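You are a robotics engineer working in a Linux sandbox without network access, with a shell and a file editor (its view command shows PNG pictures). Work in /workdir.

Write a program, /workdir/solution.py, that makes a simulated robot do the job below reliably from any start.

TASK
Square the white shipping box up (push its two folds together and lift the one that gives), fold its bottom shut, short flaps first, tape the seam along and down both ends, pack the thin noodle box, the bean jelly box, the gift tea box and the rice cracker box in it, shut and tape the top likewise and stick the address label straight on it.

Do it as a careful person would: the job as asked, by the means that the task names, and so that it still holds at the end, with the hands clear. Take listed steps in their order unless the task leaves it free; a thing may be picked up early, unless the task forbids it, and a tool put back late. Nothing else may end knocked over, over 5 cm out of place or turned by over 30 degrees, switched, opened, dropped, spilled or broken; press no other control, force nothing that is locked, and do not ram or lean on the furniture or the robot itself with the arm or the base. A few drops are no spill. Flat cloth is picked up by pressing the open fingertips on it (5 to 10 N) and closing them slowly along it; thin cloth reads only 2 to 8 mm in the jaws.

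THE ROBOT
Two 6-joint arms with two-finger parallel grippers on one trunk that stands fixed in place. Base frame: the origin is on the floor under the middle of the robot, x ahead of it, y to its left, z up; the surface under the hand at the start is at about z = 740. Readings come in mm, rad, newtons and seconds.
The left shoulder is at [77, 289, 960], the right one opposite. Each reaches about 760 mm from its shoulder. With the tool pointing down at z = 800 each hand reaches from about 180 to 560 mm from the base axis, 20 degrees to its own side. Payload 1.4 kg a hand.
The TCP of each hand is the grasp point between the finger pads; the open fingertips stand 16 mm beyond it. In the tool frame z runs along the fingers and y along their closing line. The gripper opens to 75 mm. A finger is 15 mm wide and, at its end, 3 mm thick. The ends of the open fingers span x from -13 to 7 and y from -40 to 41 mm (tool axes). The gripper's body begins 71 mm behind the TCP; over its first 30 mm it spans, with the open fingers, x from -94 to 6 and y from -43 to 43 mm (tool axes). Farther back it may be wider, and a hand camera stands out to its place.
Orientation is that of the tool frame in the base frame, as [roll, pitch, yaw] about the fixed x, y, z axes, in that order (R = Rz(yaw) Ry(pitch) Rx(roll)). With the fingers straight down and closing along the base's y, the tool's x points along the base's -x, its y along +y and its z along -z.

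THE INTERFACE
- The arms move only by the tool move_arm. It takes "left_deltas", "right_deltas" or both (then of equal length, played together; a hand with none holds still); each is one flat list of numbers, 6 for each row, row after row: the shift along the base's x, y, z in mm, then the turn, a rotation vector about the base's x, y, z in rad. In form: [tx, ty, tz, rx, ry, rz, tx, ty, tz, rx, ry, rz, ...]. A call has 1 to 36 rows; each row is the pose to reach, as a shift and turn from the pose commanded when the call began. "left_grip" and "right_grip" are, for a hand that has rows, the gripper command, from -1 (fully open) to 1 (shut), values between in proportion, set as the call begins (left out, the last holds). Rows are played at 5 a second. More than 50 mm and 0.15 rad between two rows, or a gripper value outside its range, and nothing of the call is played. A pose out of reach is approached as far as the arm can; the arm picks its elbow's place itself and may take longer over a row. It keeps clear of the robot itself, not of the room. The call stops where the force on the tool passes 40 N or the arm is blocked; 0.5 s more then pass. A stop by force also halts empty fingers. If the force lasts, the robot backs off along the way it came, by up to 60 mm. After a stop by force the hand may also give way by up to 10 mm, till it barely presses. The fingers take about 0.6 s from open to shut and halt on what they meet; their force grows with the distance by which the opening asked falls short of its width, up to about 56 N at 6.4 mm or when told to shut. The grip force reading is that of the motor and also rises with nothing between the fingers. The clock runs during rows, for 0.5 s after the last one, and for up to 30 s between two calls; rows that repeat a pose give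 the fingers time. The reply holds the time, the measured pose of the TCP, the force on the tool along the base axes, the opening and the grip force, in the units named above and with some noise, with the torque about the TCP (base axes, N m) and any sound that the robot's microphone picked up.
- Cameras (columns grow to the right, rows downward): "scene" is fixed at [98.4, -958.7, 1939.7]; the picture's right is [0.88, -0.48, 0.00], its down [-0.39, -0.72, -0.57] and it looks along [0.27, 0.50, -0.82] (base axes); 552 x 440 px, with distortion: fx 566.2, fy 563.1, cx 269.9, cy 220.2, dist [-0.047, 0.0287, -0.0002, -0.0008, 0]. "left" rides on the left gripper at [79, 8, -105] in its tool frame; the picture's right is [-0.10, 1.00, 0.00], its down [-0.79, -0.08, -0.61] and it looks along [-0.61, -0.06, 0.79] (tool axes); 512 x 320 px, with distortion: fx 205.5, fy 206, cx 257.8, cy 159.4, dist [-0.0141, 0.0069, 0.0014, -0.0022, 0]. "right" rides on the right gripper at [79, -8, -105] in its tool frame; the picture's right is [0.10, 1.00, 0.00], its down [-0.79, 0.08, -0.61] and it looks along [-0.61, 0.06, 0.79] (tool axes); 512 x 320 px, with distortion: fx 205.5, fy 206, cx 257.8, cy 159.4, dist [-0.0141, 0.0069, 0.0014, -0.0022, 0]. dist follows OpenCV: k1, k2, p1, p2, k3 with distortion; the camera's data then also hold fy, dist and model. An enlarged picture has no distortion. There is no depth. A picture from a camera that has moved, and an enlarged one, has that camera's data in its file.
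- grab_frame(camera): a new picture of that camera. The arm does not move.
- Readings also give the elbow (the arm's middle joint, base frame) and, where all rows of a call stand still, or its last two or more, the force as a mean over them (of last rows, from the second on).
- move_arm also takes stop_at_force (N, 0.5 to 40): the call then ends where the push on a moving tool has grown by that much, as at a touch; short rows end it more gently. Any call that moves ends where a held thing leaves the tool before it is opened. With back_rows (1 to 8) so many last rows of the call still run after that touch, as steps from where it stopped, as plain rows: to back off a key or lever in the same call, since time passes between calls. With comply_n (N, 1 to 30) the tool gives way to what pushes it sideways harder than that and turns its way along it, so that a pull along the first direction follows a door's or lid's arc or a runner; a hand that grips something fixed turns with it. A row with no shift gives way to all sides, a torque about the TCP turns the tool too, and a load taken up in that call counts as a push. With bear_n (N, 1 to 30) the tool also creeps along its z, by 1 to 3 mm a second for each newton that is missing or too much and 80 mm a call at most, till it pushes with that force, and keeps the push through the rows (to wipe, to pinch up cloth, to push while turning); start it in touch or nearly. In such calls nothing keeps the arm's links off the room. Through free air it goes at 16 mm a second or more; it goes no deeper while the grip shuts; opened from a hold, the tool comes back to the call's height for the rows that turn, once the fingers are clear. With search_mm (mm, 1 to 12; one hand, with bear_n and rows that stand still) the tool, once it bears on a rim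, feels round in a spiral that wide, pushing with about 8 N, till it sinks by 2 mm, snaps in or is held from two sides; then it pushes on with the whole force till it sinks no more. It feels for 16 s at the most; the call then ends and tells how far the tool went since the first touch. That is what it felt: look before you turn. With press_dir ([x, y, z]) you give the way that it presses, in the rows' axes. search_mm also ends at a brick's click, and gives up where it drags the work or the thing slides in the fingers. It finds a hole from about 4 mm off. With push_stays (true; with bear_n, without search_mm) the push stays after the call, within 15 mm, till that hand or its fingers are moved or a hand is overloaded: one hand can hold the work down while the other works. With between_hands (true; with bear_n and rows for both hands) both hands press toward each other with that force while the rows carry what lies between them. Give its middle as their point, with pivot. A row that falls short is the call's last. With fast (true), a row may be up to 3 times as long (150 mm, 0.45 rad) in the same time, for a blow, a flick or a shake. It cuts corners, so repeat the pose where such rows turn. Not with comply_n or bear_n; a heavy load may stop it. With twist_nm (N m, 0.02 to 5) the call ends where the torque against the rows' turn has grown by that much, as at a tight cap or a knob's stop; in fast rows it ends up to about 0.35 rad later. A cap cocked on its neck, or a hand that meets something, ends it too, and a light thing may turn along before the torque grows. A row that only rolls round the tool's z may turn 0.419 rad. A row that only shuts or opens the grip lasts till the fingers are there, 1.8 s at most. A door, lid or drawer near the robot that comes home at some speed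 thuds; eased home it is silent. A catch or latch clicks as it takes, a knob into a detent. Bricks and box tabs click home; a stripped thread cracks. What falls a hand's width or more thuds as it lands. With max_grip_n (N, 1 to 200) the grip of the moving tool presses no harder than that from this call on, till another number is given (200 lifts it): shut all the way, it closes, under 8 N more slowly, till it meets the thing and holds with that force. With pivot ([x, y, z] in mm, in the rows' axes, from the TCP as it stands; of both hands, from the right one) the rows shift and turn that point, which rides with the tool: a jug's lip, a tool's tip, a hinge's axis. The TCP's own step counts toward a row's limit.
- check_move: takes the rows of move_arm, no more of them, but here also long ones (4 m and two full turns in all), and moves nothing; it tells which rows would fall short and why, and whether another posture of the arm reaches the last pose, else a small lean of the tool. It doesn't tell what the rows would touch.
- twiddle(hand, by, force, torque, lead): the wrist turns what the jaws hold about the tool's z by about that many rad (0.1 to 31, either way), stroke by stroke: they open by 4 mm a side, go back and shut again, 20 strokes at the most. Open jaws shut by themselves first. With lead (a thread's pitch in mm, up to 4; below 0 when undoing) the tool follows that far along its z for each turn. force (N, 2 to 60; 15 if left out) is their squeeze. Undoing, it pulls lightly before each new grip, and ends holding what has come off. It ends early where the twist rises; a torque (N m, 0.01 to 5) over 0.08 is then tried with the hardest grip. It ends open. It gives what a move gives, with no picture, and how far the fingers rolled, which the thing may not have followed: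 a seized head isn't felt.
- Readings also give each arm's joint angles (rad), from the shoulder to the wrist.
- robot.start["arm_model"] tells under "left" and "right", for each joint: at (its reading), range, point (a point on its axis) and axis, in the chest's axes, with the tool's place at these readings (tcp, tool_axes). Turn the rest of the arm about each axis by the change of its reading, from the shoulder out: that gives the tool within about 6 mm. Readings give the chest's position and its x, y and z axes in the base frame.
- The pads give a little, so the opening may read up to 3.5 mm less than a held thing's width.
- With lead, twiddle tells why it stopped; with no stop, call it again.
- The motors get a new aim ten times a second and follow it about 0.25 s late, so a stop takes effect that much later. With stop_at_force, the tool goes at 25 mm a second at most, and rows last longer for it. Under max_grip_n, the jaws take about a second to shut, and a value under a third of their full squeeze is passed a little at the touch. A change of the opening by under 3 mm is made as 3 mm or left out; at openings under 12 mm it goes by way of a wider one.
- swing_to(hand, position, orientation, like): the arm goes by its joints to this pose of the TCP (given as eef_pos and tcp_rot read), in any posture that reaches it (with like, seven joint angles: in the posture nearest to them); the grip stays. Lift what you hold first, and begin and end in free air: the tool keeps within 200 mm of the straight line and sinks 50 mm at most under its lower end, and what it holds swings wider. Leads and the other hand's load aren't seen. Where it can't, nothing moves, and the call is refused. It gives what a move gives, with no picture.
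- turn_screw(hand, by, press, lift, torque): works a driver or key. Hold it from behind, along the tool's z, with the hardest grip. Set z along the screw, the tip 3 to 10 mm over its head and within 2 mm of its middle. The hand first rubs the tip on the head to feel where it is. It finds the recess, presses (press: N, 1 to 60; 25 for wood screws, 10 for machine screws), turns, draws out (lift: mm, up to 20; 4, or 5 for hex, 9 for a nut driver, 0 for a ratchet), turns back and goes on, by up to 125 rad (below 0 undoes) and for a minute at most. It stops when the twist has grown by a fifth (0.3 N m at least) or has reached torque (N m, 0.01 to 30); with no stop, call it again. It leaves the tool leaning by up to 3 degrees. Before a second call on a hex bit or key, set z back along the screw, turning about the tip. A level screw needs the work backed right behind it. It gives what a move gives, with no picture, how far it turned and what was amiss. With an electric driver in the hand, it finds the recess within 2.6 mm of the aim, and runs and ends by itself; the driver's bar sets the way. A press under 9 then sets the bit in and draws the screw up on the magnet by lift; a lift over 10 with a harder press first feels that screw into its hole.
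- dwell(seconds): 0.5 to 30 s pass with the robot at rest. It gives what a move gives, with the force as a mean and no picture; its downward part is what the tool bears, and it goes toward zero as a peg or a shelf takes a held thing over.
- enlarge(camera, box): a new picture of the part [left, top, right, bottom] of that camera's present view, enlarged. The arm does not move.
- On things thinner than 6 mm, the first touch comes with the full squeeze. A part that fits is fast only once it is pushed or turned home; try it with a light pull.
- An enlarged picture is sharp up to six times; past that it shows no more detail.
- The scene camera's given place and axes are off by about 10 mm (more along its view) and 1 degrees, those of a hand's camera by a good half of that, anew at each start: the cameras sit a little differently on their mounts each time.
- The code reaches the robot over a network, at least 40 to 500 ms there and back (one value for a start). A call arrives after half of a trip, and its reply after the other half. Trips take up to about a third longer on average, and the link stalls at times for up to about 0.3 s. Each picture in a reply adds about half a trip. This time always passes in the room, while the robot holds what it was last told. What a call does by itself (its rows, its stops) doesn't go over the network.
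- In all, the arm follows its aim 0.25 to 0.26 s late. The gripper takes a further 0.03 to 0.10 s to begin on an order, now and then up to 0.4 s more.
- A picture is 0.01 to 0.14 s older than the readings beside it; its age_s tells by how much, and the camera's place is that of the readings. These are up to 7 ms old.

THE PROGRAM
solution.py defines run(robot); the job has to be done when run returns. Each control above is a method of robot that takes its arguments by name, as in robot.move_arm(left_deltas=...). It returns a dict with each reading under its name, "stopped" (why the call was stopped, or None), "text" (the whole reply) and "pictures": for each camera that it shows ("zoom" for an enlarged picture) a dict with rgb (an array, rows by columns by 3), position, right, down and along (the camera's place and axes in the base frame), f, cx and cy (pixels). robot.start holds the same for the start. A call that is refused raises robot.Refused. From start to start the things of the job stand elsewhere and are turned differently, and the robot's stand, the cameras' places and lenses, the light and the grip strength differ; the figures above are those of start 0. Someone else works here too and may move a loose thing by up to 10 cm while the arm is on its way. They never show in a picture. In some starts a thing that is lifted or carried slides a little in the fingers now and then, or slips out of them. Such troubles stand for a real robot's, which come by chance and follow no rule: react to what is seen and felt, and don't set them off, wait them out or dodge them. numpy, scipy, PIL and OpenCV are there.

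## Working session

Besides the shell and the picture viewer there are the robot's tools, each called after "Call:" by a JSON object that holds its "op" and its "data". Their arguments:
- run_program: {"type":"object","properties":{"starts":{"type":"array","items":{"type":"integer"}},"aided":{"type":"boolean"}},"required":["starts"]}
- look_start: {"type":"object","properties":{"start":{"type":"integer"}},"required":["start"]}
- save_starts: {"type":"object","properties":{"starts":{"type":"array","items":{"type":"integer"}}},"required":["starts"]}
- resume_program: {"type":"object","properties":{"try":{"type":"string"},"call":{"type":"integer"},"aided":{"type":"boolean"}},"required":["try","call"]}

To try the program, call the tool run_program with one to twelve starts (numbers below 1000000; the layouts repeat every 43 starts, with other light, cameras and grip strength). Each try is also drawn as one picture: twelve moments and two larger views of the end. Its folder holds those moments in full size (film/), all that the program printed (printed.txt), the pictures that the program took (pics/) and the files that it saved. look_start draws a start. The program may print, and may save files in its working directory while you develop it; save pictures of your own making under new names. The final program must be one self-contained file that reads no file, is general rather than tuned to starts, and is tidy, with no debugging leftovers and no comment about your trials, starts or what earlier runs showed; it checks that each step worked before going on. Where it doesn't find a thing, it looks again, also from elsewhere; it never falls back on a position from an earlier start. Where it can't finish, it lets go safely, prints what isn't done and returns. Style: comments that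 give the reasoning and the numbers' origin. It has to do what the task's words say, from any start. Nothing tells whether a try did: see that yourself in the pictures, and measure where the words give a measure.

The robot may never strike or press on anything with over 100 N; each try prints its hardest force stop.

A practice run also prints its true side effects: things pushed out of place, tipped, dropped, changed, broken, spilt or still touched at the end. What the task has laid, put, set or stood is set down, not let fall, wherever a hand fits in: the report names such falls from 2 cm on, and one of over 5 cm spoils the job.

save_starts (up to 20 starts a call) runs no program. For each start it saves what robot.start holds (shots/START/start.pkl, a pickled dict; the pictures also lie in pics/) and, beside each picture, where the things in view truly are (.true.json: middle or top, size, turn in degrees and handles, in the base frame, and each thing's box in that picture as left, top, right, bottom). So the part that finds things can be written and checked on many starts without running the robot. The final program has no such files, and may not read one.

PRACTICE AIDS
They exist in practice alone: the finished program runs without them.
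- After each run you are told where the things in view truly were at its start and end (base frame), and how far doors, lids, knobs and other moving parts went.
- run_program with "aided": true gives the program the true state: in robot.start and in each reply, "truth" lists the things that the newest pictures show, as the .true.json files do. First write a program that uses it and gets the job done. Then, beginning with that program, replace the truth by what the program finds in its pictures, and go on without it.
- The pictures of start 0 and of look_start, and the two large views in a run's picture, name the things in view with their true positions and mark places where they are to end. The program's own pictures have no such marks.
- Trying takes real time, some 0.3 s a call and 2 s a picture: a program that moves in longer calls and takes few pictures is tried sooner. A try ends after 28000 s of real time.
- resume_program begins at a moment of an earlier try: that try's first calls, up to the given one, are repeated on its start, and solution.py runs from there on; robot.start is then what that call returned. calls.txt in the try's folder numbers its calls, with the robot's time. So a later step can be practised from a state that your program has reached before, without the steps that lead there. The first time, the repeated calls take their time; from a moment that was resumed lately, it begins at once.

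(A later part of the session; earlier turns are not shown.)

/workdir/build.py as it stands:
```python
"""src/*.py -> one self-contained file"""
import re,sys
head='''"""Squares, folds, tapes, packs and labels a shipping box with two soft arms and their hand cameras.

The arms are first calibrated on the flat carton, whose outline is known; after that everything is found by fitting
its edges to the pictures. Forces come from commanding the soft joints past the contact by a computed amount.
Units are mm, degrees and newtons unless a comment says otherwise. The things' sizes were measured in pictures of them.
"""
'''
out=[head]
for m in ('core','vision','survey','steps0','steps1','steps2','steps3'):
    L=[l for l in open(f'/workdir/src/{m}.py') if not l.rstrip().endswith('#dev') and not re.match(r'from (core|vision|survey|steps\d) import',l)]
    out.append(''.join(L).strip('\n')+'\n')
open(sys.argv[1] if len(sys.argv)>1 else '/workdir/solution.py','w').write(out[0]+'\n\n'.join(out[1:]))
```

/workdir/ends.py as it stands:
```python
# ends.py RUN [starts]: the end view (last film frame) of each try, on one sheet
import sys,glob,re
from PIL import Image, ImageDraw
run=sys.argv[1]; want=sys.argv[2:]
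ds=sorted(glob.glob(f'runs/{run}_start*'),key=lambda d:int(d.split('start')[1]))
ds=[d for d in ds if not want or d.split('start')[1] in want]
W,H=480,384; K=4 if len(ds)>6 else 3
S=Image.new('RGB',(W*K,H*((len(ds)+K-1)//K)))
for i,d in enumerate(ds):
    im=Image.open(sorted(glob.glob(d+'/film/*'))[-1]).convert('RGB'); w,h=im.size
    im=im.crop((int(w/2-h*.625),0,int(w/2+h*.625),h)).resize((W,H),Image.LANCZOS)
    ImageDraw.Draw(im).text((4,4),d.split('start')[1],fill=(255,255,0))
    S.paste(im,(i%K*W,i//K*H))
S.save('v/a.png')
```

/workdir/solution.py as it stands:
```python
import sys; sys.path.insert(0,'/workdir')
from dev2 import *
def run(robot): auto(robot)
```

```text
truly, at the start (base frame, mm): white shipping box middle [440.0, -165.0, 742.0], turned -90.0 degrees; thin noodle box middle [478.0, 221.0, 754.0], turned 88.0 degrees; white shipping box inside top [395.0, -165.0, 828.0], turned -90.0 degrees; bean jelly box middle [385.0, 20.0, 755.0], turned 2.0 degrees; gift tea box middle [370.0, 98.0, 760.0], turned -2.0 degrees; rice cracker box middle [363.0, 246.0, 760.0], turned -54.0 degrees; address label middle [575.0, 50.0, 815.0], turned -90.0 degrees; white shipping box left bottom flap middle [350.0, -130.0, 749.0], turned to 0.0 degrees (shut 90.0, open 0.0); white shipping box front bottom flap middle [346.0, -165.0, 742.0], turned to 0.0 degrees (shut 90.0, open 0.0); white shipping box left wall middle [440.0, -130.0, 749.0], turned to 2.0 degrees (shut 90.0, open 0.0); white shipping box back bottom flap middle [346.0, -335.0, 752.0], turned to 0.0 degrees (shut 90.0, open 0.0); white shipping box right bottom flap middle [350.0, -370.0, 745.0], turned to -0.0 degrees (shut 90.0, open 0.0); label feeder middle [601.0, 50.0, 777.0],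 turned -90.0 degrees; white shipping box back wall middle [440.0, -335.0, 752.0], turned to 178.0 degrees (shut 90.0, open 0.0); white shipping box left top flap middle [530.0, -130.0, 749.0], turned to 0.0 degrees (shut 90.0, open 0.0); white shipping box front top flap middle [534.0, -165.0, 742.0], turned to 0.0 degrees (shut 90.0, open 0.0)
truly, at the end (base frame, mm): white shipping box middle [413.0, -324.0, 792.0], turned 176.0 degrees; address label middle [425.0, -195.0, 845.0], turned -93.0 degrees; blue tape gun middle [475.0, -597.0, 769.0], turned 10.0 degrees; white shipping box front top flap middle [415.0, -281.0, 843.0], turned to 90.1 degrees (shut 90.0, open 0.0); white shipping box right top flap middle [340.0, -233.0, 839.0], turned to 89.9 degrees (shut 90.0, open 0.0); white shipping box left top flap middle [497.0, -243.0, 839.0], turned to 89.9 degrees (shut 90.0, open 0.0); white shipping box front bottom flap middle [415.0, -281.0, 742.0], turned to 90.0 degrees (shut 90.0, open 0.0); white shipping box right wall middle [297.0, -230.0, 792.0], turned to 89.9 degrees (shut 90.0, open 0.0); white shipping box back top flap middle [421.0, -194.0, 843.0], turned to 90.1 degrees (shut 90.0, open 0.0); white shipping box left wall middle [540.0, -246.0, 792.0], turned to 89.9 degrees (shut 90.0, open 0.0)
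truly, parts that move: white shipping box left bottom flap turns from 90 (shut) to 0 (open) degrees: 0 at the start, 0 to 99.1 on the way, 89.7 at the end; white shipping box front bottom flap turns from 90 (shut) to 0 (open) degrees: 0 at the start, -0.1 to 90.3 on the way, 90 at the end; white shipping box left wall turns from 90 (shut) to 0 (open) degrees: 2 at the start, 2 to 135 on the way, 89.9 at the end; white shipping box back bottom flap turns from 90 (shut) to 0 (open) degrees: 0 at the start, 0 to 90.3 on the way, 90 at the end; white shipping box right bottom flap turns from 90 (shut) to 0 (open) degrees: -0 at the start, -0 to 105.7 on the way, 89.7 at the end; white shipping box back wall turns from 90 (shut) to 0 (open) degrees: 178 at the start, 45 to 178 on the way, 90.1 at the end; white shipping box left top flap turns from 90 (shut) to 0 (open) degrees: 0 at the start, 0 to 103.9 on the way, 89.9 at the end; white shipping box front top flap turns from 90 (shut) to 0 (open) degrees: 0 at the start, -0.8 to 90.3 on the way, 90.1 at the end

start 234: the program ran to its end; ended at 1663 s after 852 calls; force stops 0; side effects: none; picture: runs/113_start234/film.png
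truly, at the start (base frame, mm): white shipping box middle [493.0, -170.0, 742.0], turned -84.0 degrees; thin noodle box middle [644.0, 245.0, 754.0], turned 74.0 degrees; white shipping box inside top [449.0, -174.0, 828.0], turned -84.0 degrees; bean jelly box middle [520.0, 67.0, 755.0], turned 77.0 degrees; gift tea box middle [355.0, 114.0, 760.0], turned 8.0 degrees; rice cracker box middle [431.0, 331.0, 760.0], turned 100.0 degrees; address label middle [607.0, 39.0, 815.0], turned -87.0 degrees; white shipping box left bottom flap middle [400.0, -144.0, 749.0], turned to 0.0 degrees (shut 90.0, open 0.0); white shipping box front bottom flap middle [400.0, -179.0, 742.0], turned to 0.0 degrees (shut 90.0, open 0.0); white shipping box left wall middle [490.0, -135.0, 749.0], turned to 2.0 degrees (shut 90.0, open 0.0); white shipping box back bottom flap middle [416.0, -348.0, 752.0], turned to 0.0 degrees (shut 90.0, open 0.0); white shipping box left top flap middle [579.0, -126.0, 749.0], turned to 0.0 degrees (shut 90.0, open 0.0); white shipping box right bottom flap middle [424.0, -383.0, 745.0], turned to -0.0 degrees (shut 90.0, open 0.0); white shipping box front top flap middle [586.0, -161.0, 742.0], turned to 0.0 degrees (shut 90.0, open 0.0); white shipping box back wall middle [510.0, -339.0, 752.0], turned to 178.0 degrees (shut 90.0, open 0.0); label feeder middle [633.0, 40.0, 777.0], turned -87.0 degrees
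truly, at the end (base frame, mm): white shipping box middle [413.0, -320.0, 792.0], turned 174.0 degrees; address label middle [423.0, -194.0, 845.0], turned -96.0 degrees; blue tape gun middle [486.0, -637.0, 769.0], turned 28.0 degrees; white shipping box front top flap middle [417.0, -277.0, 843.0], turned to 90.1 degrees (shut 90.0, open 0.0); white shipping box right top flap middle [343.0, -225.0, 839.0], turned to 89.9 degrees (shut 90.0, open 0.0); white shipping box left top flap middle [499.0, -242.0, 839.0], turned to 89.9 degrees (shut 90.0, open 0.0); white shipping box front bottom flap middle [417.0, -277.0, 742.0], turned to 90.0 degrees (shut 90.0, open 0.0); white shipping box right wall middle [300.0, -220.0, 792.0], turned to 89.3 degrees (shut 90.0, open 0.0); white shipping box back top flap middle [424.0, -190.0, 843.0], turned to 90.2 degrees (shut 90.0, open 0.0); white shipping box left wall middle [542.0, -246.0, 792.0], turned to 89.3 degrees (shut 90.0, open 0.0)
truly, parts that move: white shipping box left bottom flap turns from 90 (shut) to 0 (open) degrees: 0 at the start, 0 to 103.9 on the way, 89.7 at the end; white shipping box front bottom flap turns from 90 (shut) to 0 (open) degrees: 0 at the start, -0.1 to 90.3 on the way, 90 at the end; white shipping box left wall turns from 90 (shut) to 0 (open) degrees: 2 at the start, 2 to 135 on the way, 89.3 at the end; white shipping box back bottom flap turns from 90 (shut) to 0 (open) degrees: 0 at the start, 0 to 90.3 on the way, 90 at the end; white shipping box left top flap turns from 90 (shut) to 0 (open) degrees: 0 at the start, 0 to 103 on the way, 89.9 at the end; white shipping box right bottom flap turns from 90 (shut) to 0 (open) degrees: -0 at the start, -0 to 102.6 on the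 way, 89.7 at the end; white shipping box front top flap turns from 90 (shut) to 0 (open) degrees: 0 at the start, -2 to 90.3 on the way, 90.1 at the end; white shipping box back wall turns from 90 (shut) to 0 (open) degrees: 178 at the start, 45 to 178 on the way, 90.7 at the end
Trouble with putting the tape gun back: stopped in row 1 (right hand): the held thing left the tool; the commanded pose is now the measured one

start 242: the program ran to its end; ended at 2100 s after 1015 calls; force stops 0; side effects: none; picture: runs/113_start242/film.png
truly, at the start (base frame, mm): white shipping box middle [446.0, -229.0, 742.0], turned -84.0 degrees; thin noodle box middle [533.0, 174.0, 754.0], turned -180.0 degrees; white shipping box inside top [402.0, -234.0, 828.0], turned -84.0 degrees; bean jelly box middle [495.0, -1.0, 755.0], turned 79.0 degrees; gift tea box middle [352.0, -48.0, 760.0], turned -18.0 degrees; rice cracker box middle [384.0, 136.0, 760.0], turned 26.0 degrees; address label middle [592.0, -13.0, 815.0], turned -80.0 degrees; white shipping box left bottom flap middle [353.0, -204.0, 749.0], turned to 0.0 degrees (shut 90.0, open 0.0); white shipping box front bottom flap middle [353.0, -239.0, 742.0], turned to 0.0 degrees (shut 90.0, open 0.0); white shipping box left wall middle [442.0, -194.0, 749.0], turned to 2.0 degrees (shut 90.0, open 0.0); white shipping box back bottom flap middle [371.0, -408.0, 752.0], turned to 0.0 degrees (shut 90.0, open 0.0); white shipping box back wall middle [464.0, -398.0, 752.0], turned to 178.0 degrees (shut 90.0, open 0.0); white shipping box left top flap middle [532.0, -184.0, 749.0], turned to 0.0 degrees (shut 90.0, open 0.0); white shipping box front top flap middle [539.0, -219.0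, 742.0], turned to 0.0 degrees (shut 90.0, open 0.0); white shipping box back top flap middle [558.0, -388.0, 752.0], turned to 0.0 degrees (shut 90.0, open 0.0); label feeder middle [618.0, -9.0, 777.0], turned -80.0 degrees
truly, at the end (base frame, mm): white shipping box middle [421.0, -358.0, 792.0], turned 176.0 degrees; address label middle [429.0, -231.0, 845.0], turned -92.0 degrees; white shipping box front top flap middle [424.0, -315.0, 843.0], turned to 90.1 degrees (shut 90.0, open 0.0); blue tape gun middle [462.0, -716.0, 769.0], turned -7.0 degrees; white shipping box right top flap middle [347.0, -266.0, 839.0], turned to 89.9 degrees (shut 90.0, open 0.0); white shipping box left top flap middle [504.0, -277.0, 839.0], turned to 89.9 degrees (shut 90.0, open 0.0); white shipping box right wall middle [304.0, -264.0, 792.0], turned to 89.3 degrees (shut 90.0, open 0.0); white shipping box front bottom flap middle [424.0, -315.0, 742.0], turned to 90.0 degrees (shut 90.0, open 0.0); white shipping box back top flap middle [427.0, -228.0, 843.0], turned to 90.1 degrees (shut 90.0, open 0.0); white shipping box left wall middle [547.0, -279.0, 792.0], turned to 89.3 degrees (shut 90.0, open 0.0)
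truly, parts that move: white shipping box left bottom flap turns from 90 (shut) to 0 (open) degrees: 0 at the start, 0 to 104.9 on the way, 89.7 at the end; white shipping box front bottom flap turns from 90 (shut) to 0 (open) degrees: 0 at the start, -0.1 to 90.3 on the way, 90 at the end; white shipping box left wall turns from 90 (shut) to 0 (open) degrees: 2 at the start, 2 to 135 on the way, 89.3 at the end; white shipping box back bottom flap turns from 90 (shut) to 0 (open) degrees: 0 at the start, 0 to 90.3 on the way, 90 at the end; white shipping box back wall turns from 90 (shut) to 0 (open) degrees: 178 at the start, 45 to 178 on the way, 90.7 at the end; white shipping box left top flap turns from 90 (shut) to 0 (open) degrees: 0 at the start, 0 to 103 on the way, 89.9 at the end; white shipping box front top flap turns from 90 (shut) to 0 (open) degrees: 0 at the start, -0.7 to 90.3 on the way, 90.1 at the end; white shipping box back top flap turns from 90 (shut) to 0 (open) degrees: 0 at the start, -0.2 to 90.3 on the way, 90.1 at the end
Trouble with packing: stopped in row 5 (right hand): the held thing left the tool; the commanded pose is now the measured one
Trouble with packing: stopped in row 3 (left hand): the held thing left the tool; the commanded pose is now the measured one
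Trouble with letting go: stopped in row 1 (left hand): the held thing left the tool; the commanded pose is now the measured one
Trouble with taping the top: stopped in row 8 (right hand): the held thing left the tool; the commanded pose is now the measured one
Trouble with taping the top: stopped in row 5 (right hand): the held thing left the tool; the commanded pose is now the measured one
```

```bash
cd /workdir && cp final_107.py solution.py; for d in runs/113_*; do echo "$d $(tail -1 $d/log.txt) $(grep -c FAILED $d/log.txt)"; done; grep -E "FAILED|tape gun|heard|strip " runs/113_start242/log.txt | cut -c1-230 | head -60; python3 ends.py 113
```

```text
runs/113_start217 DONE 0
runs/113_start222 DONE 0
runs/113_start223 DONE 0
runs/113_start224 DONE 0
runs/113_start225 DONE 0
runs/113_start227 DONE 0
runs/113_start228 DONE 0
runs/113_start230 DONE 0
runs/113_start231 DONE 0
runs/113_start232 DONE 0
runs/113_start234 DONE 1
runs/113_start242 DONE 5
[53 105s]    find the tape gun (array([ 458.7, -717.8,   -7.8,    0. ]), 114, 217, 45)
[55 132s]    find the tape gun (array([ 460.8, -716. ,   -8.8,    0. ]), True, 41, 45, 28)
[69 152s]    find the tape gun (array([ 274.6, -731.3,    0.1,    0. ]), True, 40, 41, 28)
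[165 349s] strip False False False False
[176 392s]    find the tape gun (array([ 271.7, -734.6,    0.1,    0. ]), True, 35, 51, 20)
   ~ heard: rip, rip call 190
   ~ heard: rip, rip, rip call 191
   ~ heard: rip, rip, rip call 194
   ~ heard: snap call 196
[209 469s] strip True True False False
[233 537s] strip False False True True
[238 560s]    find the tape gun (array([ 276.1, -737.6,    1.3,    0. ]), True, 34, 50, 19)
   ~ heard: rip, rip, rip call 252
   ~ heard: rip, rip call 253
   ~ heard: rip, rip, rip call 256
   ~ heard: snap call 258
[271 637s] strip True True True True
FAILED Trouble('stopped in row 5 (right hand): the held thing left the tool; the commanded pose is now the measured one') attempt:312 pack:172 put_in:118 take:375 move:350 play:291 break_off:304
FAILED Trouble('stopped in row 3 (left hand): the held thing left the tool; the commanded pose is now the measured one') attempt:312 pack:172 hand_on:406 bring:385 move:350 play:291 break_off:304
FAILED Trouble('stopped in row 1 (left hand): the held thing left the tool; the commanded pose is now the measured one') attempt:321 recover:167 grip:383 play:291 break_off:304
[702 1365s] strip False False False False
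[712 1403s]    find the tape gun (array([ 272.7, -732.7,    0.3,    0. ]), True, 34, 50, 19)
FAILED Trouble('stopped in row 8 (right hand): the held thing left the tool; the commanded pose is now the measured one') attempt:312 <lambda>:303 tape:320 fetch_gun:223 move:350 play:291 break_off:304
[745 1460s]    find the tape gun (array([ 257.4, -762.1,    8.5,    0. ]), 60, 83, 35)
[747 1480s]    find the tape gun (array([ 257.2, -760.9,    6.6,    0. ]), True, 41, 47, 27)
[762 1500s]    find the tape gun (array([ 273.2, -727.2,    0.4,    0. ]), True, 39, 43, 26)
[769 1504s] strip False False False False
[779 1541s]    find the tape gun (array([ 271.6, -730. ,    0.3,    0. ]), True, 36, 51, 21)
FAILED Trouble('stopped in row 5 (right hand): the held thing left the tool; the commanded pose is now the measured one') attempt:312 <lambda>:303 tape:320 fetch_gun:223 move:350 play:291 break_off:304
[813 1599s]    find the tape gun (array([ 272.8, -728.6,  363.5,    0. ]), 57, 85, 32)
[818 1599s] strip False False False False
[828 1663s]    find the tape gun (array([ 272. , -729.8,  362.2,    0. ]), True, 34, 51, 19)
   ~ heard: rip, rip call 844
   ~ heard: rip, rip, rip call 845
   ~ heard: rip, rip, rip call 848
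   ~ heard: snap call 850
[863 1743s] strip True True False False
[888 1808s] strip False False True True
[893 1826s]    find the tape gun (array([ 275.4, -732.5,    0.3,    0. ]), True, 33, 49, 18)
   ~ heard: rip, rip call 908
   ~ heard: rip, rip, rip call 909
   ~ heard: rip, rip, rip call 912
   ~ heard: snap call 914
[933 1921s] strip True True True True
== 14 putting the tape gun back
[998 2075s]    find the tape gun (array([ 275. , -730.5,    0.1,    0. ]), True, 36, 39, 24)
[1013 2096s]    find the tape gun (array([ 459.1, -719.3,   -8.1,    0. ]), True, 44, 45, 30)
```

View /workdir/v/a.png

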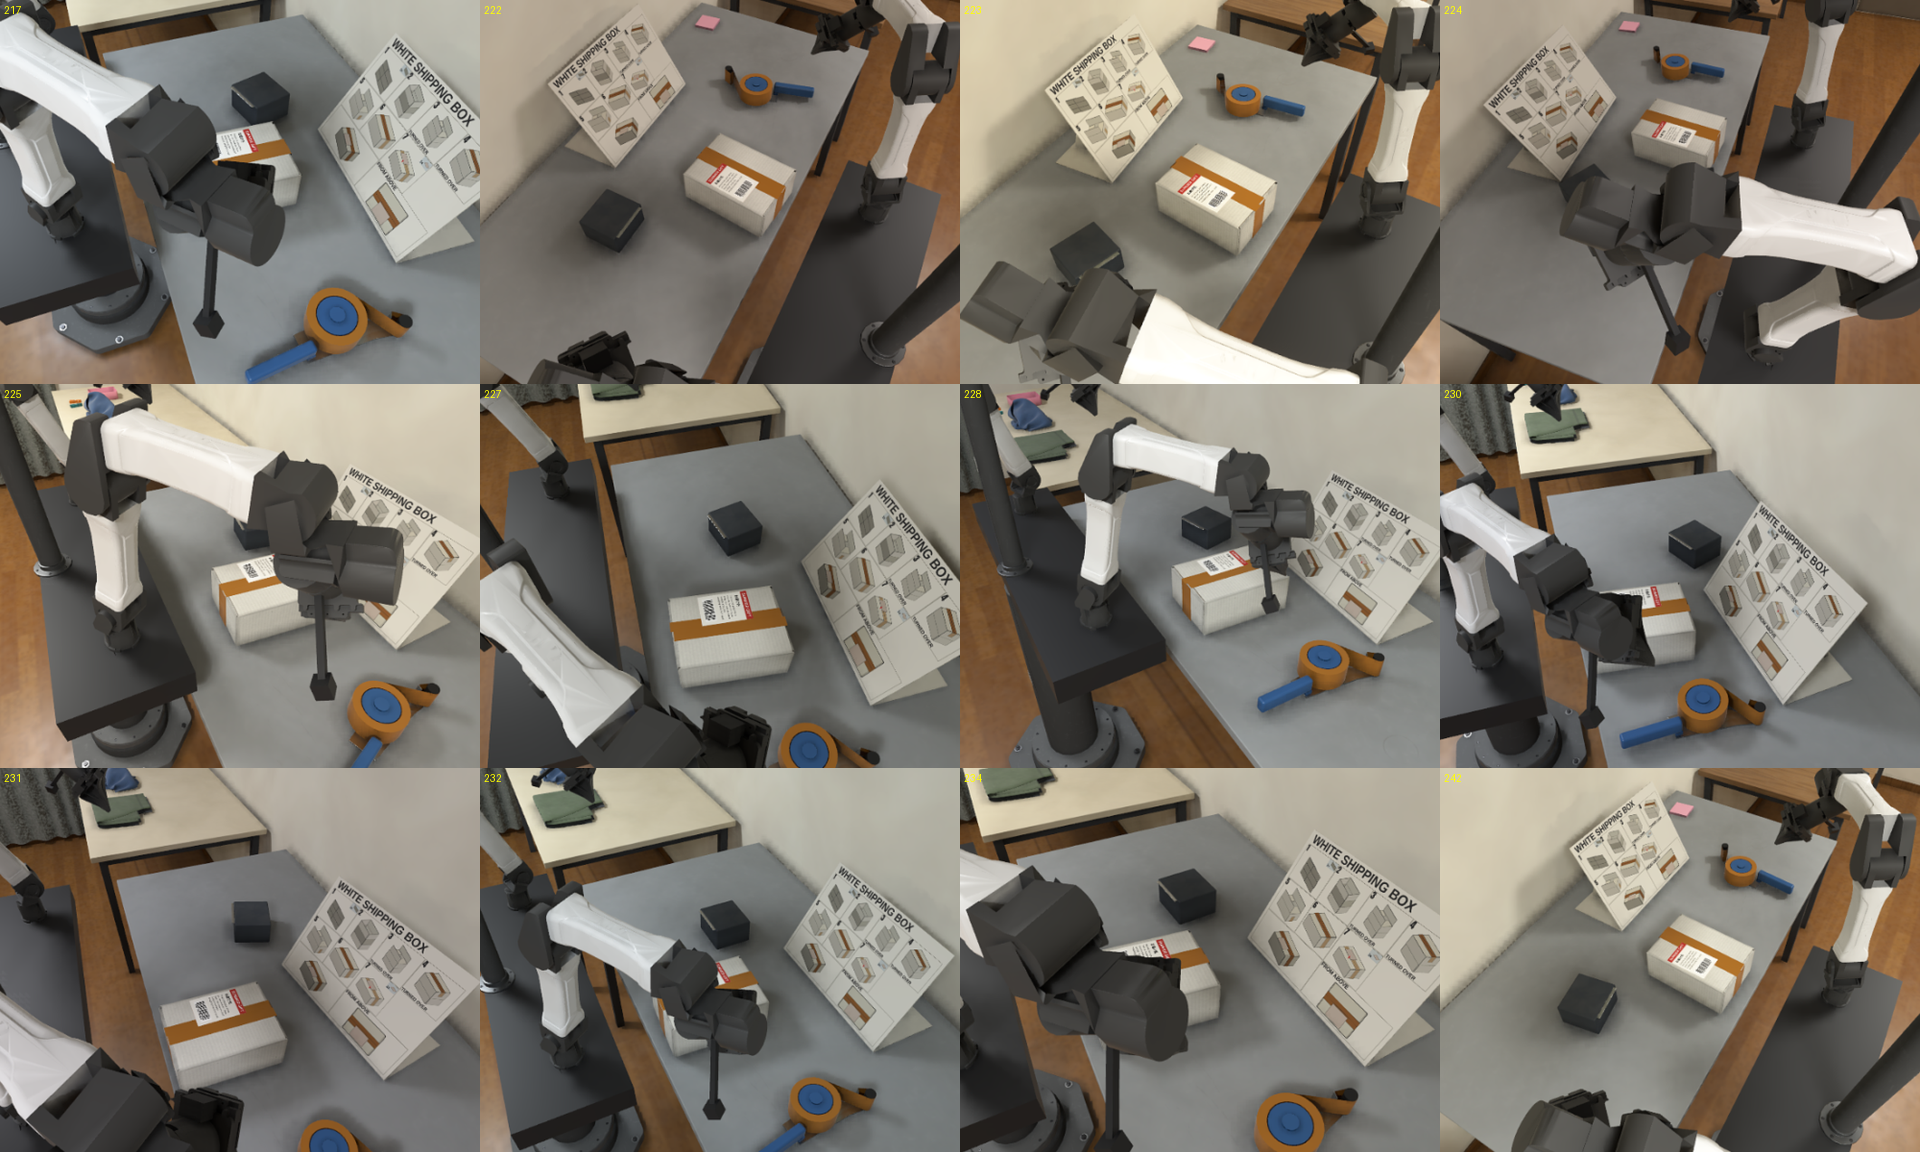

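```bash
cd /workdir && python3 build.py final_114.py && python3 -m py_compile final_114.py && wc -l final_114.py && grep -nE "#dev|truth|pickle|open\(|self\.note|self\.save|self\.failed|\b(trial|earlier run|start [0-9])" final_114.py; grep -nE "^(import|from) " final_114.py; awk 'length>165' final_114.py | wc -l; python3 -m pyflakes final_114.py 2>&1 | head; sed -n 1,40p final_114.py; diff final_107.py final_114.py | grep -c '^[<>]'; cp final_114.py solution.py
```

```text
2286 final_114.py
1530:    def crack_open(self, height):
1584:            hands = self.crack_open(height)
7:import re
8:from itertools import cycle, product
10:import cv2
11:import numpy as np
12:from scipy.ndimage import gaussian_filter, map_coordinates
13:from scipy.optimize import least_squares
14:from scipy.spatial.transform import Rotation
1
python3.13: No module named pyflakes
"""Squares, folds, tapes, packs and labels a shipping box with two soft arms and their hand cameras.

The arms are first calibrated on the flat carton, whose outline is known; after that everything is found by fitting
its edges to the pictures. Forces come from commanding the soft joints past the contact by a computed amount.
Units are mm, degrees and newtons unless a comment says otherwise. The things' sizes were measured in pictures of them.
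"""
import re
from itertools import cycle, product

import cv2
import numpy as np
from scipy.ndimage import gaussian_filter, map_coordinates
from scipy.optimize import least_squares
from scipy.spatial.transform import Rotation

HANDS = ('left', 'right')
X, Y, Z = np.eye(3)
TABLE = 740.0
TIP = 16.0                      # the fingertips stand this far beyond the TCP


class Trouble(Exception):
    """A step did not work and cannot be mended."""


def vec(*a):
    return np.array(a, float)


def unit(v):
    v = np.asarray(v, float)
    return v / np.linalg.norm(v)


def cross(a, b):
    return np.array([a[1] * b[2] - a[2] * b[1], a[2] * b[0] - a[0] * b[2], a[0] * b[1] - a[1] * b[0]])


def sind(a):
    return np.sin(np.radians(a))
114
```

Call:
{"op": "run_program", "data": {"starts": [362,363,364,365,366,367,368,369,370,371,372,373], "aided": false}}

```text
start 362: the program ran to its end; ended at 1535 s after 729 calls; force stops 0; side effects: none; picture: runs/114_start362/film.png
truly, at the start (base frame, mm): white shipping box middle [419.0, -82.0, 742.0], turned -101.0 degrees; thin noodle box middle [472.0, 221.0, 754.0], turned -5.0 degrees; white shipping box inside top [375.0, -74.0, 828.0], turned -101.0 degrees; bean jelly box middle [417.0, 124.0, 755.0], turned -26.0 degrees; gift tea box middle [291.0, 204.0, 760.0], turned -107.0 degrees; rice cracker box middle [422.0, 320.0, 760.0], turned -172.0 degrees; address label middle [561.0, 116.0, 815.0], turned -90.0 degrees; white shipping box front bottom flap middle [327.0, -64.0, 742.0], turned to 0.0 degrees (shut 90.0, open 0.0); white shipping box left bottom flap middle [337.0, -31.0, 749.0], turned to 0.0 degrees (shut 90.0, open 0.0); white shipping box back bottom flap middle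 [295.0, -231.0, 752.0], turned to 0.0 degrees (shut 90.0, open 0.0); white shipping box left wall middle [425.0, -47.0, 749.0], turned to 2.0 degrees (shut 90.0, open 0.0); white shipping box back wall middle [387.0, -249.0, 752.0], turned to 178.0 degrees (shut 90.0, open 0.0); white shipping box right bottom flap middle [292.0, -266.0, 745.0], turned to -0.0 degrees (shut 90.0, open 0.0); white shipping box right wall middle [380.0, -283.0, 745.0], turned to 2.0 degrees (shut 90.0, open 0.0); white shipping box left top flap middle [514.0, -64.0, 749.0], turned to 0.0 degrees (shut 90.0, open 0.0); white shipping box front top flap middle [511.0, -100.0, 742.0], turned to 0.0 degrees (shut 90.0, open 0.0)
truly, at the end (base frame, mm): white shipping box middle [419.0, -319.0, 792.0], turned 176.0 degrees; address label middle [427.0, -188.0, 845.0], turned -93.0 degrees; blue tape gun middle [445.0, -542.0, 769.0], turned 28.0 degrees; white shipping box front top flap middle [422.0, -276.0, 843.0], turned to 90.1 degrees (shut 90.0, open 0.0); white shipping box right top flap middle [346.0, -227.0, 839.0], turned to 89.9 degrees (shut 90.0, open 0.0); white shipping box left top flap middle [503.0, -239.0, 839.0], turned to 89.9 degrees (shut 90.0, open 0.0); white shipping box front bottom flap middle [422.0, -276.0, 742.0], turned to 90.0 degrees (shut 90.0, open 0.0); white shipping box right wall middle [303.0, -224.0, 792.0], turned to 89.4 degrees (shut 90.0, open 0.0); white shipping box back top flap middle [426.0, -189.0, 843.0], turned to 90.1 degrees (shut 90.0, open 0.0); white shipping box left wall middle [546.0, -241.0, 792.0], turned to 89.4 degrees (shut 90.0, open 0.0)
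truly, parts that move: white shipping box front bottom flap turns from 90 (shut) to 0 (open) degrees: 0 at the start, -0.8 to 90.3 on the way, 90 at the end; white shipping box left bottom flap turns from 90 (shut) to 0 (open) degrees: 0 at the start, 0 to 106.6 on the way, 89.7 at the end; white shipping box back bottom flap turns from 90 (shut) to 0 (open) degrees: 0 at the start, 0 to 90.3 on the way, 90 at the end; white shipping box left wall turns from 90 (shut) to 0 (open) degrees: 2 at the start, 2 to 135 on the way, 89.4 at the end; white shipping box back wall turns from 90 (shut) to 0 (open) degrees: 178 at the start, 45 to 178 on the way, 90.6 at the end; white shipping box right bottom flap turns from 90 (shut) to 0 (open) degrees: -0 at the start, -0 to 104.3 on the way, 89.7 at the end; white shipping box right wall turns from 90 (shut) to 0 (open) degrees: 2 at the start, 2 to 135 on the way, 89.4 at the end; white shipping box left top flap turns from 90 (shut) to 0 (open) degrees: 0 at the start, 0 to 104 on the way, 89.9 at the end

start 363: the program ran to its end; ended at 1486 s after 754 calls; force stops 0; side effects: none; picture: runs/114_start363/film.png
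truly, at the start (base frame, mm): white shipping box middle [493.0, -170.0, 742.0], turned -84.0 degrees; thin noodle box middle [644.0, 245.0, 754.0], turned 74.0 degrees; white shipping box inside top [449.0, -174.0, 828.0], turned -84.0 degrees; bean jelly box middle [520.0, 67.0, 755.0], turned 77.0 degrees; gift tea box middle [355.0, 114.0, 760.0], turned 8.0 degrees; rice cracker box middle [431.0, 331.0, 760.0], turned 100.0 degrees; address label middle [607.0, 39.0, 815.0], turned -87.0 degrees; white shipping box left bottom flap middle [400.0, -144.0, 749.0], turned to 0.0 degrees (shut 90.0, open 0.0); white shipping box front bottom flap middle [400.0, -179.0, 742.0], turned to 0.0 degrees (shut 90.0, open 0.0); white shipping box left wall middle [490.0, -135.0, 749.0], turned to 2.0 degrees (shut 90.0, open 0.0); white shipping box back bottom flap middle [416.0, -348.0, 752.0], turned to 0.0 degrees (shut 90.0, open 0.0); white shipping box left top flap middle [579.0, -126.0, 749.0], turned to 0.0 degrees (shut 90.0, open 0.0); white shipping box right bottom flap middle [424.0, -383.0, 745.0], turned to -0.0 degrees (shut 90.0, open 0.0); white shipping box back wall middle [510.0, -339.0, 752.0], turned to 178.0 degrees (shut 90.0, open 0.0); white shipping box front top flap middle [586.0, -161.0, 742.0], turned to 0.0 degrees (shut 90.0, open 0.0); white shipping box right wall middle [513.0, -374.0, 745.0], turned to 2.0 degrees (shut 90.0, open 0.0)
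truly, at the end (base frame, mm): white shipping box middle [415.0, -323.0, 792.0], turned 175.0 degrees; address label middle [425.0, -193.0, 845.0], turned -94.0 degrees; blue tape gun middle [483.0, -639.0, 769.0], turned 29.0 degrees; white shipping box front top flap middle [419.0, -280.0, 843.0], turned to 90.1 degrees (shut 90.0, open 0.0); white shipping box right top flap middle [344.0, -229.0, 839.0], turned to 89.9 degrees (shut 90.0, open 0.0); white shipping box left top flap middle [501.0, -243.0, 839.0], turned to 89.9 degrees (shut 90.0, open 0.0); white shipping box front bottom flap middle [419.0, -280.0, 742.0], turned to 90.0 degrees (shut 90.0, open 0.0); white shipping box right wall middle [301.0, -225.0, 792.0], turned to 89.6 degrees (shut 90.0, open 0.0); white shipping box back top flap middle [426.0, -192.0, 843.0], turned to 90.1 degrees (shut 90.0, open 0.0); white shipping box left wall middle [544.0, -247.0, 792.0], turned to 89.6 degrees (shut 90.0, open 0.0)
truly, parts that move: white shipping box left bottom flap turns from 90 (shut) to 0 (open) degrees: 0 at the start, 0 to 105.7 on the way, 89.7 at the end; white shipping box front bottom flap turns from 90 (shut) to 0 (open) degrees: 0 at the start, 0 to 90.3 on the way, 90 at the end; white shipping box left wall turns from 90 (shut) to 0 (open) degrees: 2 at the start, 2 to 135 on the way, 89.6 at the end; white shipping box back bottom flap turns from 90 (shut) to 0 (open) degrees: 0 at the start, 0 to 90.3 on the way, 90 at the end; white shipping box left top flap turns from 90 (shut) to 0 (open) degrees: 0 at the start, 0 to 103.8 on the way, 89.9 at the end; white shipping box right bottom flap turns from 90 (shut) to 0 (open) degrees: -0 at the start, -0 to 100.6 on the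 way, 89.7 at the end; white shipping box back wall turns from 90 (shut) to 0 (open) degrees: 178 at the start, 45 to 178 on the way, 90.4 at the end; white shipping box front top flap turns from 90 (shut) to 0 (open) degrees: 0 at the start, -0.8 to 90.3 on the way, 90.1 at the end

start 364: the program ran to its end; ended at 1370 s after 682 calls; force stops 0; side effects: none; picture: runs/114_start364/film.png
truly, at the start (base frame, mm): white shipping box middle [390.0, -165.0, 742.0], turned -90.0 degrees; thin noodle box middle [480.0, 175.0, 754.0], turned -3.0 degrees; white shipping box inside top [345.0, -165.0, 828.0], turned -90.0 degrees; bean jelly box middle [333.0, 89.0, 755.0], turned -17.0 degrees; gift tea box middle [274.0, 177.0, 760.0], turned 15.0 degrees; rice cracker box middle [425.0, 243.0, 760.0], turned 1.0 degrees; address label middle [525.0, 50.0, 815.0], turned -90.0 degrees; white shipping box left bottom flap middle [300.0, -130.0, 749.0], turned to 0.0 degrees (shut 90.0, open 0.0); white shipping box front bottom flap middle [296.0, -165.0, 742.0], turned to 0.0 degrees (shut 90.0, open 0.0); white shipping box left wall middle [390.0, -130.0, 749.0], turned to 2.0 degrees (shut 90.0, open 0.0); white shipping box left top flap middle [480.0, -130.0, 749.0], turned to 0.0 degrees (shut 90.0, open 0.0); white shipping box front top flap middle [484.0, -165.0, 742.0], turned to 0.0 degrees (shut 90.0, open 0.0); white shipping box back bottom flap middle [296.0, -335.0, 752.0], turned to 0.0 degrees (shut 90.0, open 0.0); white shipping box back wall middle [390.0, -335.0, 752.0], turned to 178.0 degrees (shut 90.0, open 0.0); white shipping box right bottom flap middle [300.0, -370.0, 745.0], turned to -0.0 degrees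 (shut 90.0, open 0.0); white shipping box right wall middle [390.0, -370.0, 745.0], turned to 2.0 degrees (shut 90.0, open 0.0)
truly, at the end (base frame, mm): white shipping box middle [421.0, -341.0, 792.0], turned 176.0 degrees; address label middle [425.0, -212.0, 845.0], turned -94.0 degrees; blue tape gun middle [424.0, -597.0, 769.0], turned 10.0 degrees; white shipping box front top flap middle [424.0, -298.0, 843.0], turned to 90.1 degrees (shut 90.0, open 0.0); white shipping box right top flap middle [347.0, -249.0, 839.0], turned to 89.9 degrees (shut 90.0, open 0.0); white shipping box right wall middle [304.0, -246.0, 792.0], turned to 89.3 degrees (shut 90.0, open 0.0); white shipping box front bottom flap middle [424.0, -298.0, 742.0], turned to 90.0 degrees (shut 90.0, open 0.0); white shipping box back top flap middle [428.0, -211.0, 843.0], turned to 90.2 degrees (shut 90.0, open 0.0)
truly, parts that move: white shipping box left bottom flap turns from 90 (shut) to 0 (open) degrees: 0 at the start, 0 to 98.3 on the way, 89.7 at the end; white shipping box front bottom flap turns from 90 (shut) to 0 (open) degrees: 0 at the start, -0.3 to 90.3 on the way, 90 at the end; white shipping box left wall turns from 90 (shut) to 0 (open) degrees: 2 at the start, 2 to 135 on the way, 89.3 at the end; white shipping box left top flap turns from 90 (shut) to 0 (open) degrees: 0 at the start, 0 to 103.8 on the way, 89.9 at the end; white shipping box front top flap turns from 90 (shut) to 0 (open) degrees: 0 at the start, -0.5 to 90.3 on the way, 90.1 at the end; white shipping box back bottom flap turns from 90 (shut) to 0 (open) degrees: 0 at the start, 0 to 90.3 on the way, 90 at the end; white shipping box back wall turns from 90 (shut) to 0 (open) degrees: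 178 at the start, 45 to 178 on the way, 90.7 at the end; white shipping box right bottom flap turns from 90 (shut) to 0 (open) degrees: -0 at the start, -0 to 105.5 on the way, 89.7 at the end

start 365: the program ran to its end; ended at 1500 s after 772 calls; force stops 0; side effects: none; picture: runs/114_start365/film.png
truly, at the start (base frame, mm): white shipping box middle [471.0, -205.0, 742.0], turned -100.0 degrees; thin noodle box middle [567.0, 239.0, 754.0], turned -142.0 degrees; white shipping box inside top [427.0, -197.0, 828.0], turned -100.0 degrees; bean jelly box middle [544.0, 57.0, 755.0], turned 74.0 degrees; gift tea box middle [406.0, 72.0, 760.0], turned -60.0 degrees; rice cracker box middle [422.0, 270.0, 760.0], turned -156.0 degrees; address label middle [659.0, -7.0, 815.0], turned -60.0 degrees; white shipping box front bottom flap middle [379.0, -188.0, 742.0], turned to 0.0 degrees (shut 90.0, open 0.0); white shipping box left bottom flap middle [389.0, -154.0, 749.0], turned to 0.0 degrees (shut 90.0, open 0.0); white shipping box back bottom flap middle [349.0, -356.0, 752.0], turned to 0.0 degrees (shut 90.0, open 0.0); white shipping box left wall middle [477.0, -170.0, 749.0], turned to 2.0 degrees (shut 90.0, open 0.0); white shipping box right bottom flap middle [347.0, -391.0, 745.0], turned to -0.0 degrees (shut 90.0, open 0.0); white shipping box back wall middle [442.0, -372.0, 752.0], turned to 178.0 degrees (shut 90.0, open 0.0); white shipping box right wall middle [435.0, -407.0, 745.0], turned to 2.0 degrees (shut 90.0, open 0.0); white shipping box left top flap middle [566.0, -186.0, 749.0], turned to 0.0 degrees (shut 90.0, open 0.0); white shipping box front top flap middle [564.0, -221.0, 742.0],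 turned to 0.0 degrees (shut 90.0, open 0.0)
truly, at the end (base frame, mm): white shipping box middle [445.0, -317.0, 792.0], turned 178.0 degrees; address label middle [451.0, -190.0, 845.0], turned -92.0 degrees; white shipping box front top flap middle [446.0, -274.0, 843.0], turned to 90.1 degrees (shut 90.0, open 0.0); white shipping box right top flap middle [369.0, -227.0, 839.0], turned to 89.9 degrees (shut 90.0, open 0.0); blue tape gun middle [626.0, -598.0, 769.0], turned -1.0 degrees; white shipping box right wall middle [326.0, -226.0, 792.0], turned to 89.6 degrees (shut 90.0, open 0.0); white shipping box front bottom flap middle [446.0, -274.0, 742.0], turned to 90.0 degrees (shut 90.0, open 0.0); white shipping box back top flap middle [449.0, -187.0, 843.0], turned to 90.1 degrees (shut 90.0, open 0.0)
truly, parts that move: white shipping box front bottom flap turns from 90 (shut) to 0 (open) degrees: 0 at the start, 0 to 90.3 on the way, 90 at the end; white shipping box left bottom flap turns from 90 (shut) to 0 (open) degrees: 0 at the start, 0 to 103.6 on the way, 89.7 at the end; white shipping box back bottom flap turns from 90 (shut) to 0 (open) degrees: 0 at the start, 0 to 90.3 on the way, 90 at the end; white shipping box left wall turns from 90 (shut) to 0 (open) degrees: 2 at the start, 2 to 135 on the way, 89.6 at the end; white shipping box right bottom flap turns from 90 (shut) to 0 (open) degrees: -0 at the start, -0.5 to 101.9 on the way, 89.7 at the end; white shipping box back wall turns from 90 (shut) to 0 (open) degrees: 178 at the start, 45 to 178 on the way, 90.4 at the end; white shipping box right wall turns from 90 (shut) to 0 (open) degrees: 2 at the start, 2 to 135 on the way, 89.6 at the end; white shipping box left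 top flap turns from 90 (shut) to 0 (open) degrees: 0 at the start, 0 to 97.8 on the way, 89.9 at the end
Trouble with packing: stopped in row 4 (right hand): the held thing left the tool; the commanded pose is now the measured one

start 366: the program ran to its end; ended at 1490 s after 711 calls; force stops 0; side effects: none; picture: runs/114_start366/film.png
truly, at the start (base frame, mm): white shipping box middle [455.0, -108.0, 742.0], turned -108.0 degrees; thin noodle box middle [574.0, 308.0, 754.0], turned 16.0 degrees; white shipping box inside top [413.0, -94.0, 828.0], turned -108.0 degrees; bean jelly box middle [437.0, 125.0, 755.0], turned 88.0 degrees; gift tea box middle [327.0, 128.0, 760.0], turned 124.0 degrees; rice cracker box middle [332.0, 266.0, 760.0], turned -62.0 degrees; address label middle [585.0, 133.0, 815.0], turned -81.0 degrees; white shipping box front bottom flap middle [366.0, -79.0, 742.0], turned to 0.0 degrees (shut 90.0, open 0.0); white shipping box left bottom flap middle [381.0, -47.0, 749.0], turned to 0.0 degrees (shut 90.0, open 0.0); white shipping box back bottom flap middle [313.0, -241.0, 752.0], turned to 0.0 degrees (shut 90.0, open 0.0); label feeder middle [611.0, 137.0, 777.0], turned -81.0 degrees; white shipping box right bottom flap middle [306.0, -275.0, 745.0], turned to -0.0 degrees (shut 90.0, open 0.0); white shipping box left wall middle [466.0, -75.0, 749.0], turned to 2.0 degrees (shut 90.0, open 0.0); white shipping box back wall middle [403.0, -270.0, 752.0], turned to 178.0 degrees (shut 90.0, open 0.0); white shipping box right wall middle [392.0, -303.0, 745.0], turned to 2.0 degrees (shut 90.0, open 0.0); white shipping box left top flap middle [552.0, -103.0, 749.0], turned to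 0.0 degrees (shut 90.0, open 0.0)
truly, at the end (base frame, mm): white shipping box middle [402.0, -320.0, 792.0], turned 175.0 degrees; address label middle [412.0, -190.0, 845.0], turned -94.0 degrees; blue tape gun middle [532.0, -513.0, 769.0], turned -7.0 degrees; white shipping box front top flap middle [406.0, -277.0, 843.0], turned to 90.1 degrees (shut 90.0, open 0.0); white shipping box right top flap middle [329.0, -225.0, 839.0], turned to 89.9 degrees (shut 90.0, open 0.0); white shipping box left top flap middle [485.0, -242.0, 839.0], turned to 89.9 degrees (shut 90.0, open 0.0); white shipping box front bottom flap middle [406.0, -277.0, 742.0], turned to 90.0 degrees (shut 90.0, open 0.0); white shipping box right wall middle [286.0, -222.0, 792.0], turned to 88.1 degrees (shut 90.0, open 0.0); white shipping box back top flap middle [408.0, -190.0, 843.0], turned to 90.2 degrees (shut 90.0, open 0.0)
truly, parts that move: white shipping box front bottom flap turns from 90 (shut) to 0 (open) degrees: 0 at the start, 0 to 90.3 on the way, 90 at the end; white shipping box left bottom flap turns from 90 (shut) to 0 (open) degrees: 0 at the start, 0 to 105.1 on the way, 89.7 at the end; white shipping box back bottom flap turns from 90 (shut) to 0 (open) degrees: 0 at the start, -0.3 to 90.3 on the way, 90 at the end; white shipping box right bottom flap turns from 90 (shut) to 0 (open) degrees: -0 at the start, -0 to 104 on the way, 89.7 at the end; white shipping box left wall turns from 90 (shut) to 0 (open) degrees: 2 at the start, 2 to 135 on the way, 88.1 at the end; white shipping box back wall turns from 90 (shut) to 0 (open) degrees: 178 at the start, 45 to 178 on the way, 91.9 at the end; white shipping box right wall turns from 90 (shut)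 to 0 (open) degrees: 2 at the start, 2 to 135 on the way, 88.1 at the end; white shipping box left top flap turns from 90 (shut) to 0 (open) degrees: 0 at the start, 0 to 104 on the way, 89.9 at the end

start 367: the program ran to its end; ended at 1448 s after 703 calls; force stops 0; side effects: none; picture: runs/114_start367/film.png
truly, at the start (base frame, mm): white shipping box middle [390.0, -215.0, 742.0], turned -90.0 degrees; thin noodle box middle [496.0, 188.0, 754.0], turned 54.0 degrees; white shipping box inside top [345.0, -215.0, 828.0], turned -90.0 degrees; bean jelly box middle [314.0, 222.0, 755.0], turned -149.0 degrees; gift tea box middle [320.0, 48.0, 760.0], turned -2.0 degrees; rice cracker box middle [315.0, 130.0, 760.0], turned 1.0 degrees; address label middle [525.0, 0.0, 815.0], turned -90.0 degrees; white shipping box left bottom flap middle [300.0, -180.0, 749.0], turned to 0.0 degrees (shut 90.0, open 0.0); white shipping box front bottom flap middle [296.0, -215.0, 742.0], turned to 0.0 degrees (shut 90.0, open 0.0); white shipping box left wall middle [390.0, -180.0, 749.0], turned to 2.0 degrees (shut 90.0, open 0.0); white shipping box left top flap middle [480.0, -180.0, 749.0], turned to 0.0 degrees (shut 90.0, open 0.0); white shipping box front top flap middle [484.0, -215.0, 742.0], turned to 0.0 degrees (shut 90.0, open 0.0); label feeder middle [551.0, 0.0, 777.0], turned -90.0 degrees; white shipping box back bottom flap middle [296.0, -385.0, 752.0], turned to 0.0 degrees (shut 90.0, open 0.0); white shipping box back wall middle [390.0, -385.0, 752.0], turned to 178.0 degrees (shut 90.0, open 0.0); white shipping box right bottom flap middle [300.0, -420.0, 745.0], turned to -0.0 degrees (shut 90.0, open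 0.0)
truly, at the end (base frame, mm): white shipping box middle [390.0, -331.0, 792.0], turned 173.0 degrees; address label middle [405.0, -201.0, 845.0], turned -97.0 degrees; blue tape gun middle [424.0, -645.0, 769.0], turned 10.0 degrees; white shipping box front top flap middle [395.0, -288.0, 843.0], turned to 90.1 degrees (shut 90.0, open 0.0); white shipping box right top flap middle [321.0, -236.0, 839.0], turned to 89.9 degrees (shut 90.0, open 0.0); white shipping box left top flap middle [478.0, -254.0, 839.0], turned to 89.9 degrees (shut 90.0, open 0.0); white shipping box front bottom flap middle [395.0, -288.0, 742.0], turned to 90.0 degrees (shut 90.0, open 0.0); white shipping box back top flap middle [404.0, -201.0, 843.0], turned to 90.1 degrees (shut 90.0, open 0.0); white shipping box right wall middle [278.0, -231.0, 792.0], turned to 89.8 degrees (shut 90.0, open 0.0); white shipping box left wall middle [521.0, -259.0, 792.0], turned to 89.8 degrees (shut 90.0, open 0.0)
truly, parts that move: white shipping box left bottom flap turns from 90 (shut) to 0 (open) degrees: 0 at the start, 0 to 103 on the way, 89.7 at the end; white shipping box front bottom flap turns from 90 (shut) to 0 (open) degrees: 0 at the start, -1 to 90.3 on the way, 90 at the end; white shipping box left wall turns from 90 (shut) to 0 (open) degrees: 2 at the start, 2 to 135 on the way, 89.8 at the end; white shipping box left top flap turns from 90 (shut) to 0 (open) degrees: 0 at the start, 0 to 103.9 on the way, 89.9 at the end; white shipping box front top flap turns from 90 (shut) to 0 (open) degrees: 0 at the start, -0.8 to 90.3 on the way, 90.1 at the end; white shipping box back bottom flap turns from 90 (shut) to 0 (open) degrees: 0 at the start, 0 to 90.3 on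 the way, 90 at the end; white shipping box back wall turns from 90 (shut) to 0 (open) degrees: 178 at the start, 45 to 178 on the way, 90.2 at the end; white shipping box right bottom flap turns from 90 (shut) to 0 (open) degrees: -0 at the start, -0 to 101.7 on the way, 89.7 at the end

start 368: the program ran to its end; ended at 1400 s after 667 calls; force stops 0; side effects: none; picture: runs/114_start368/film.png
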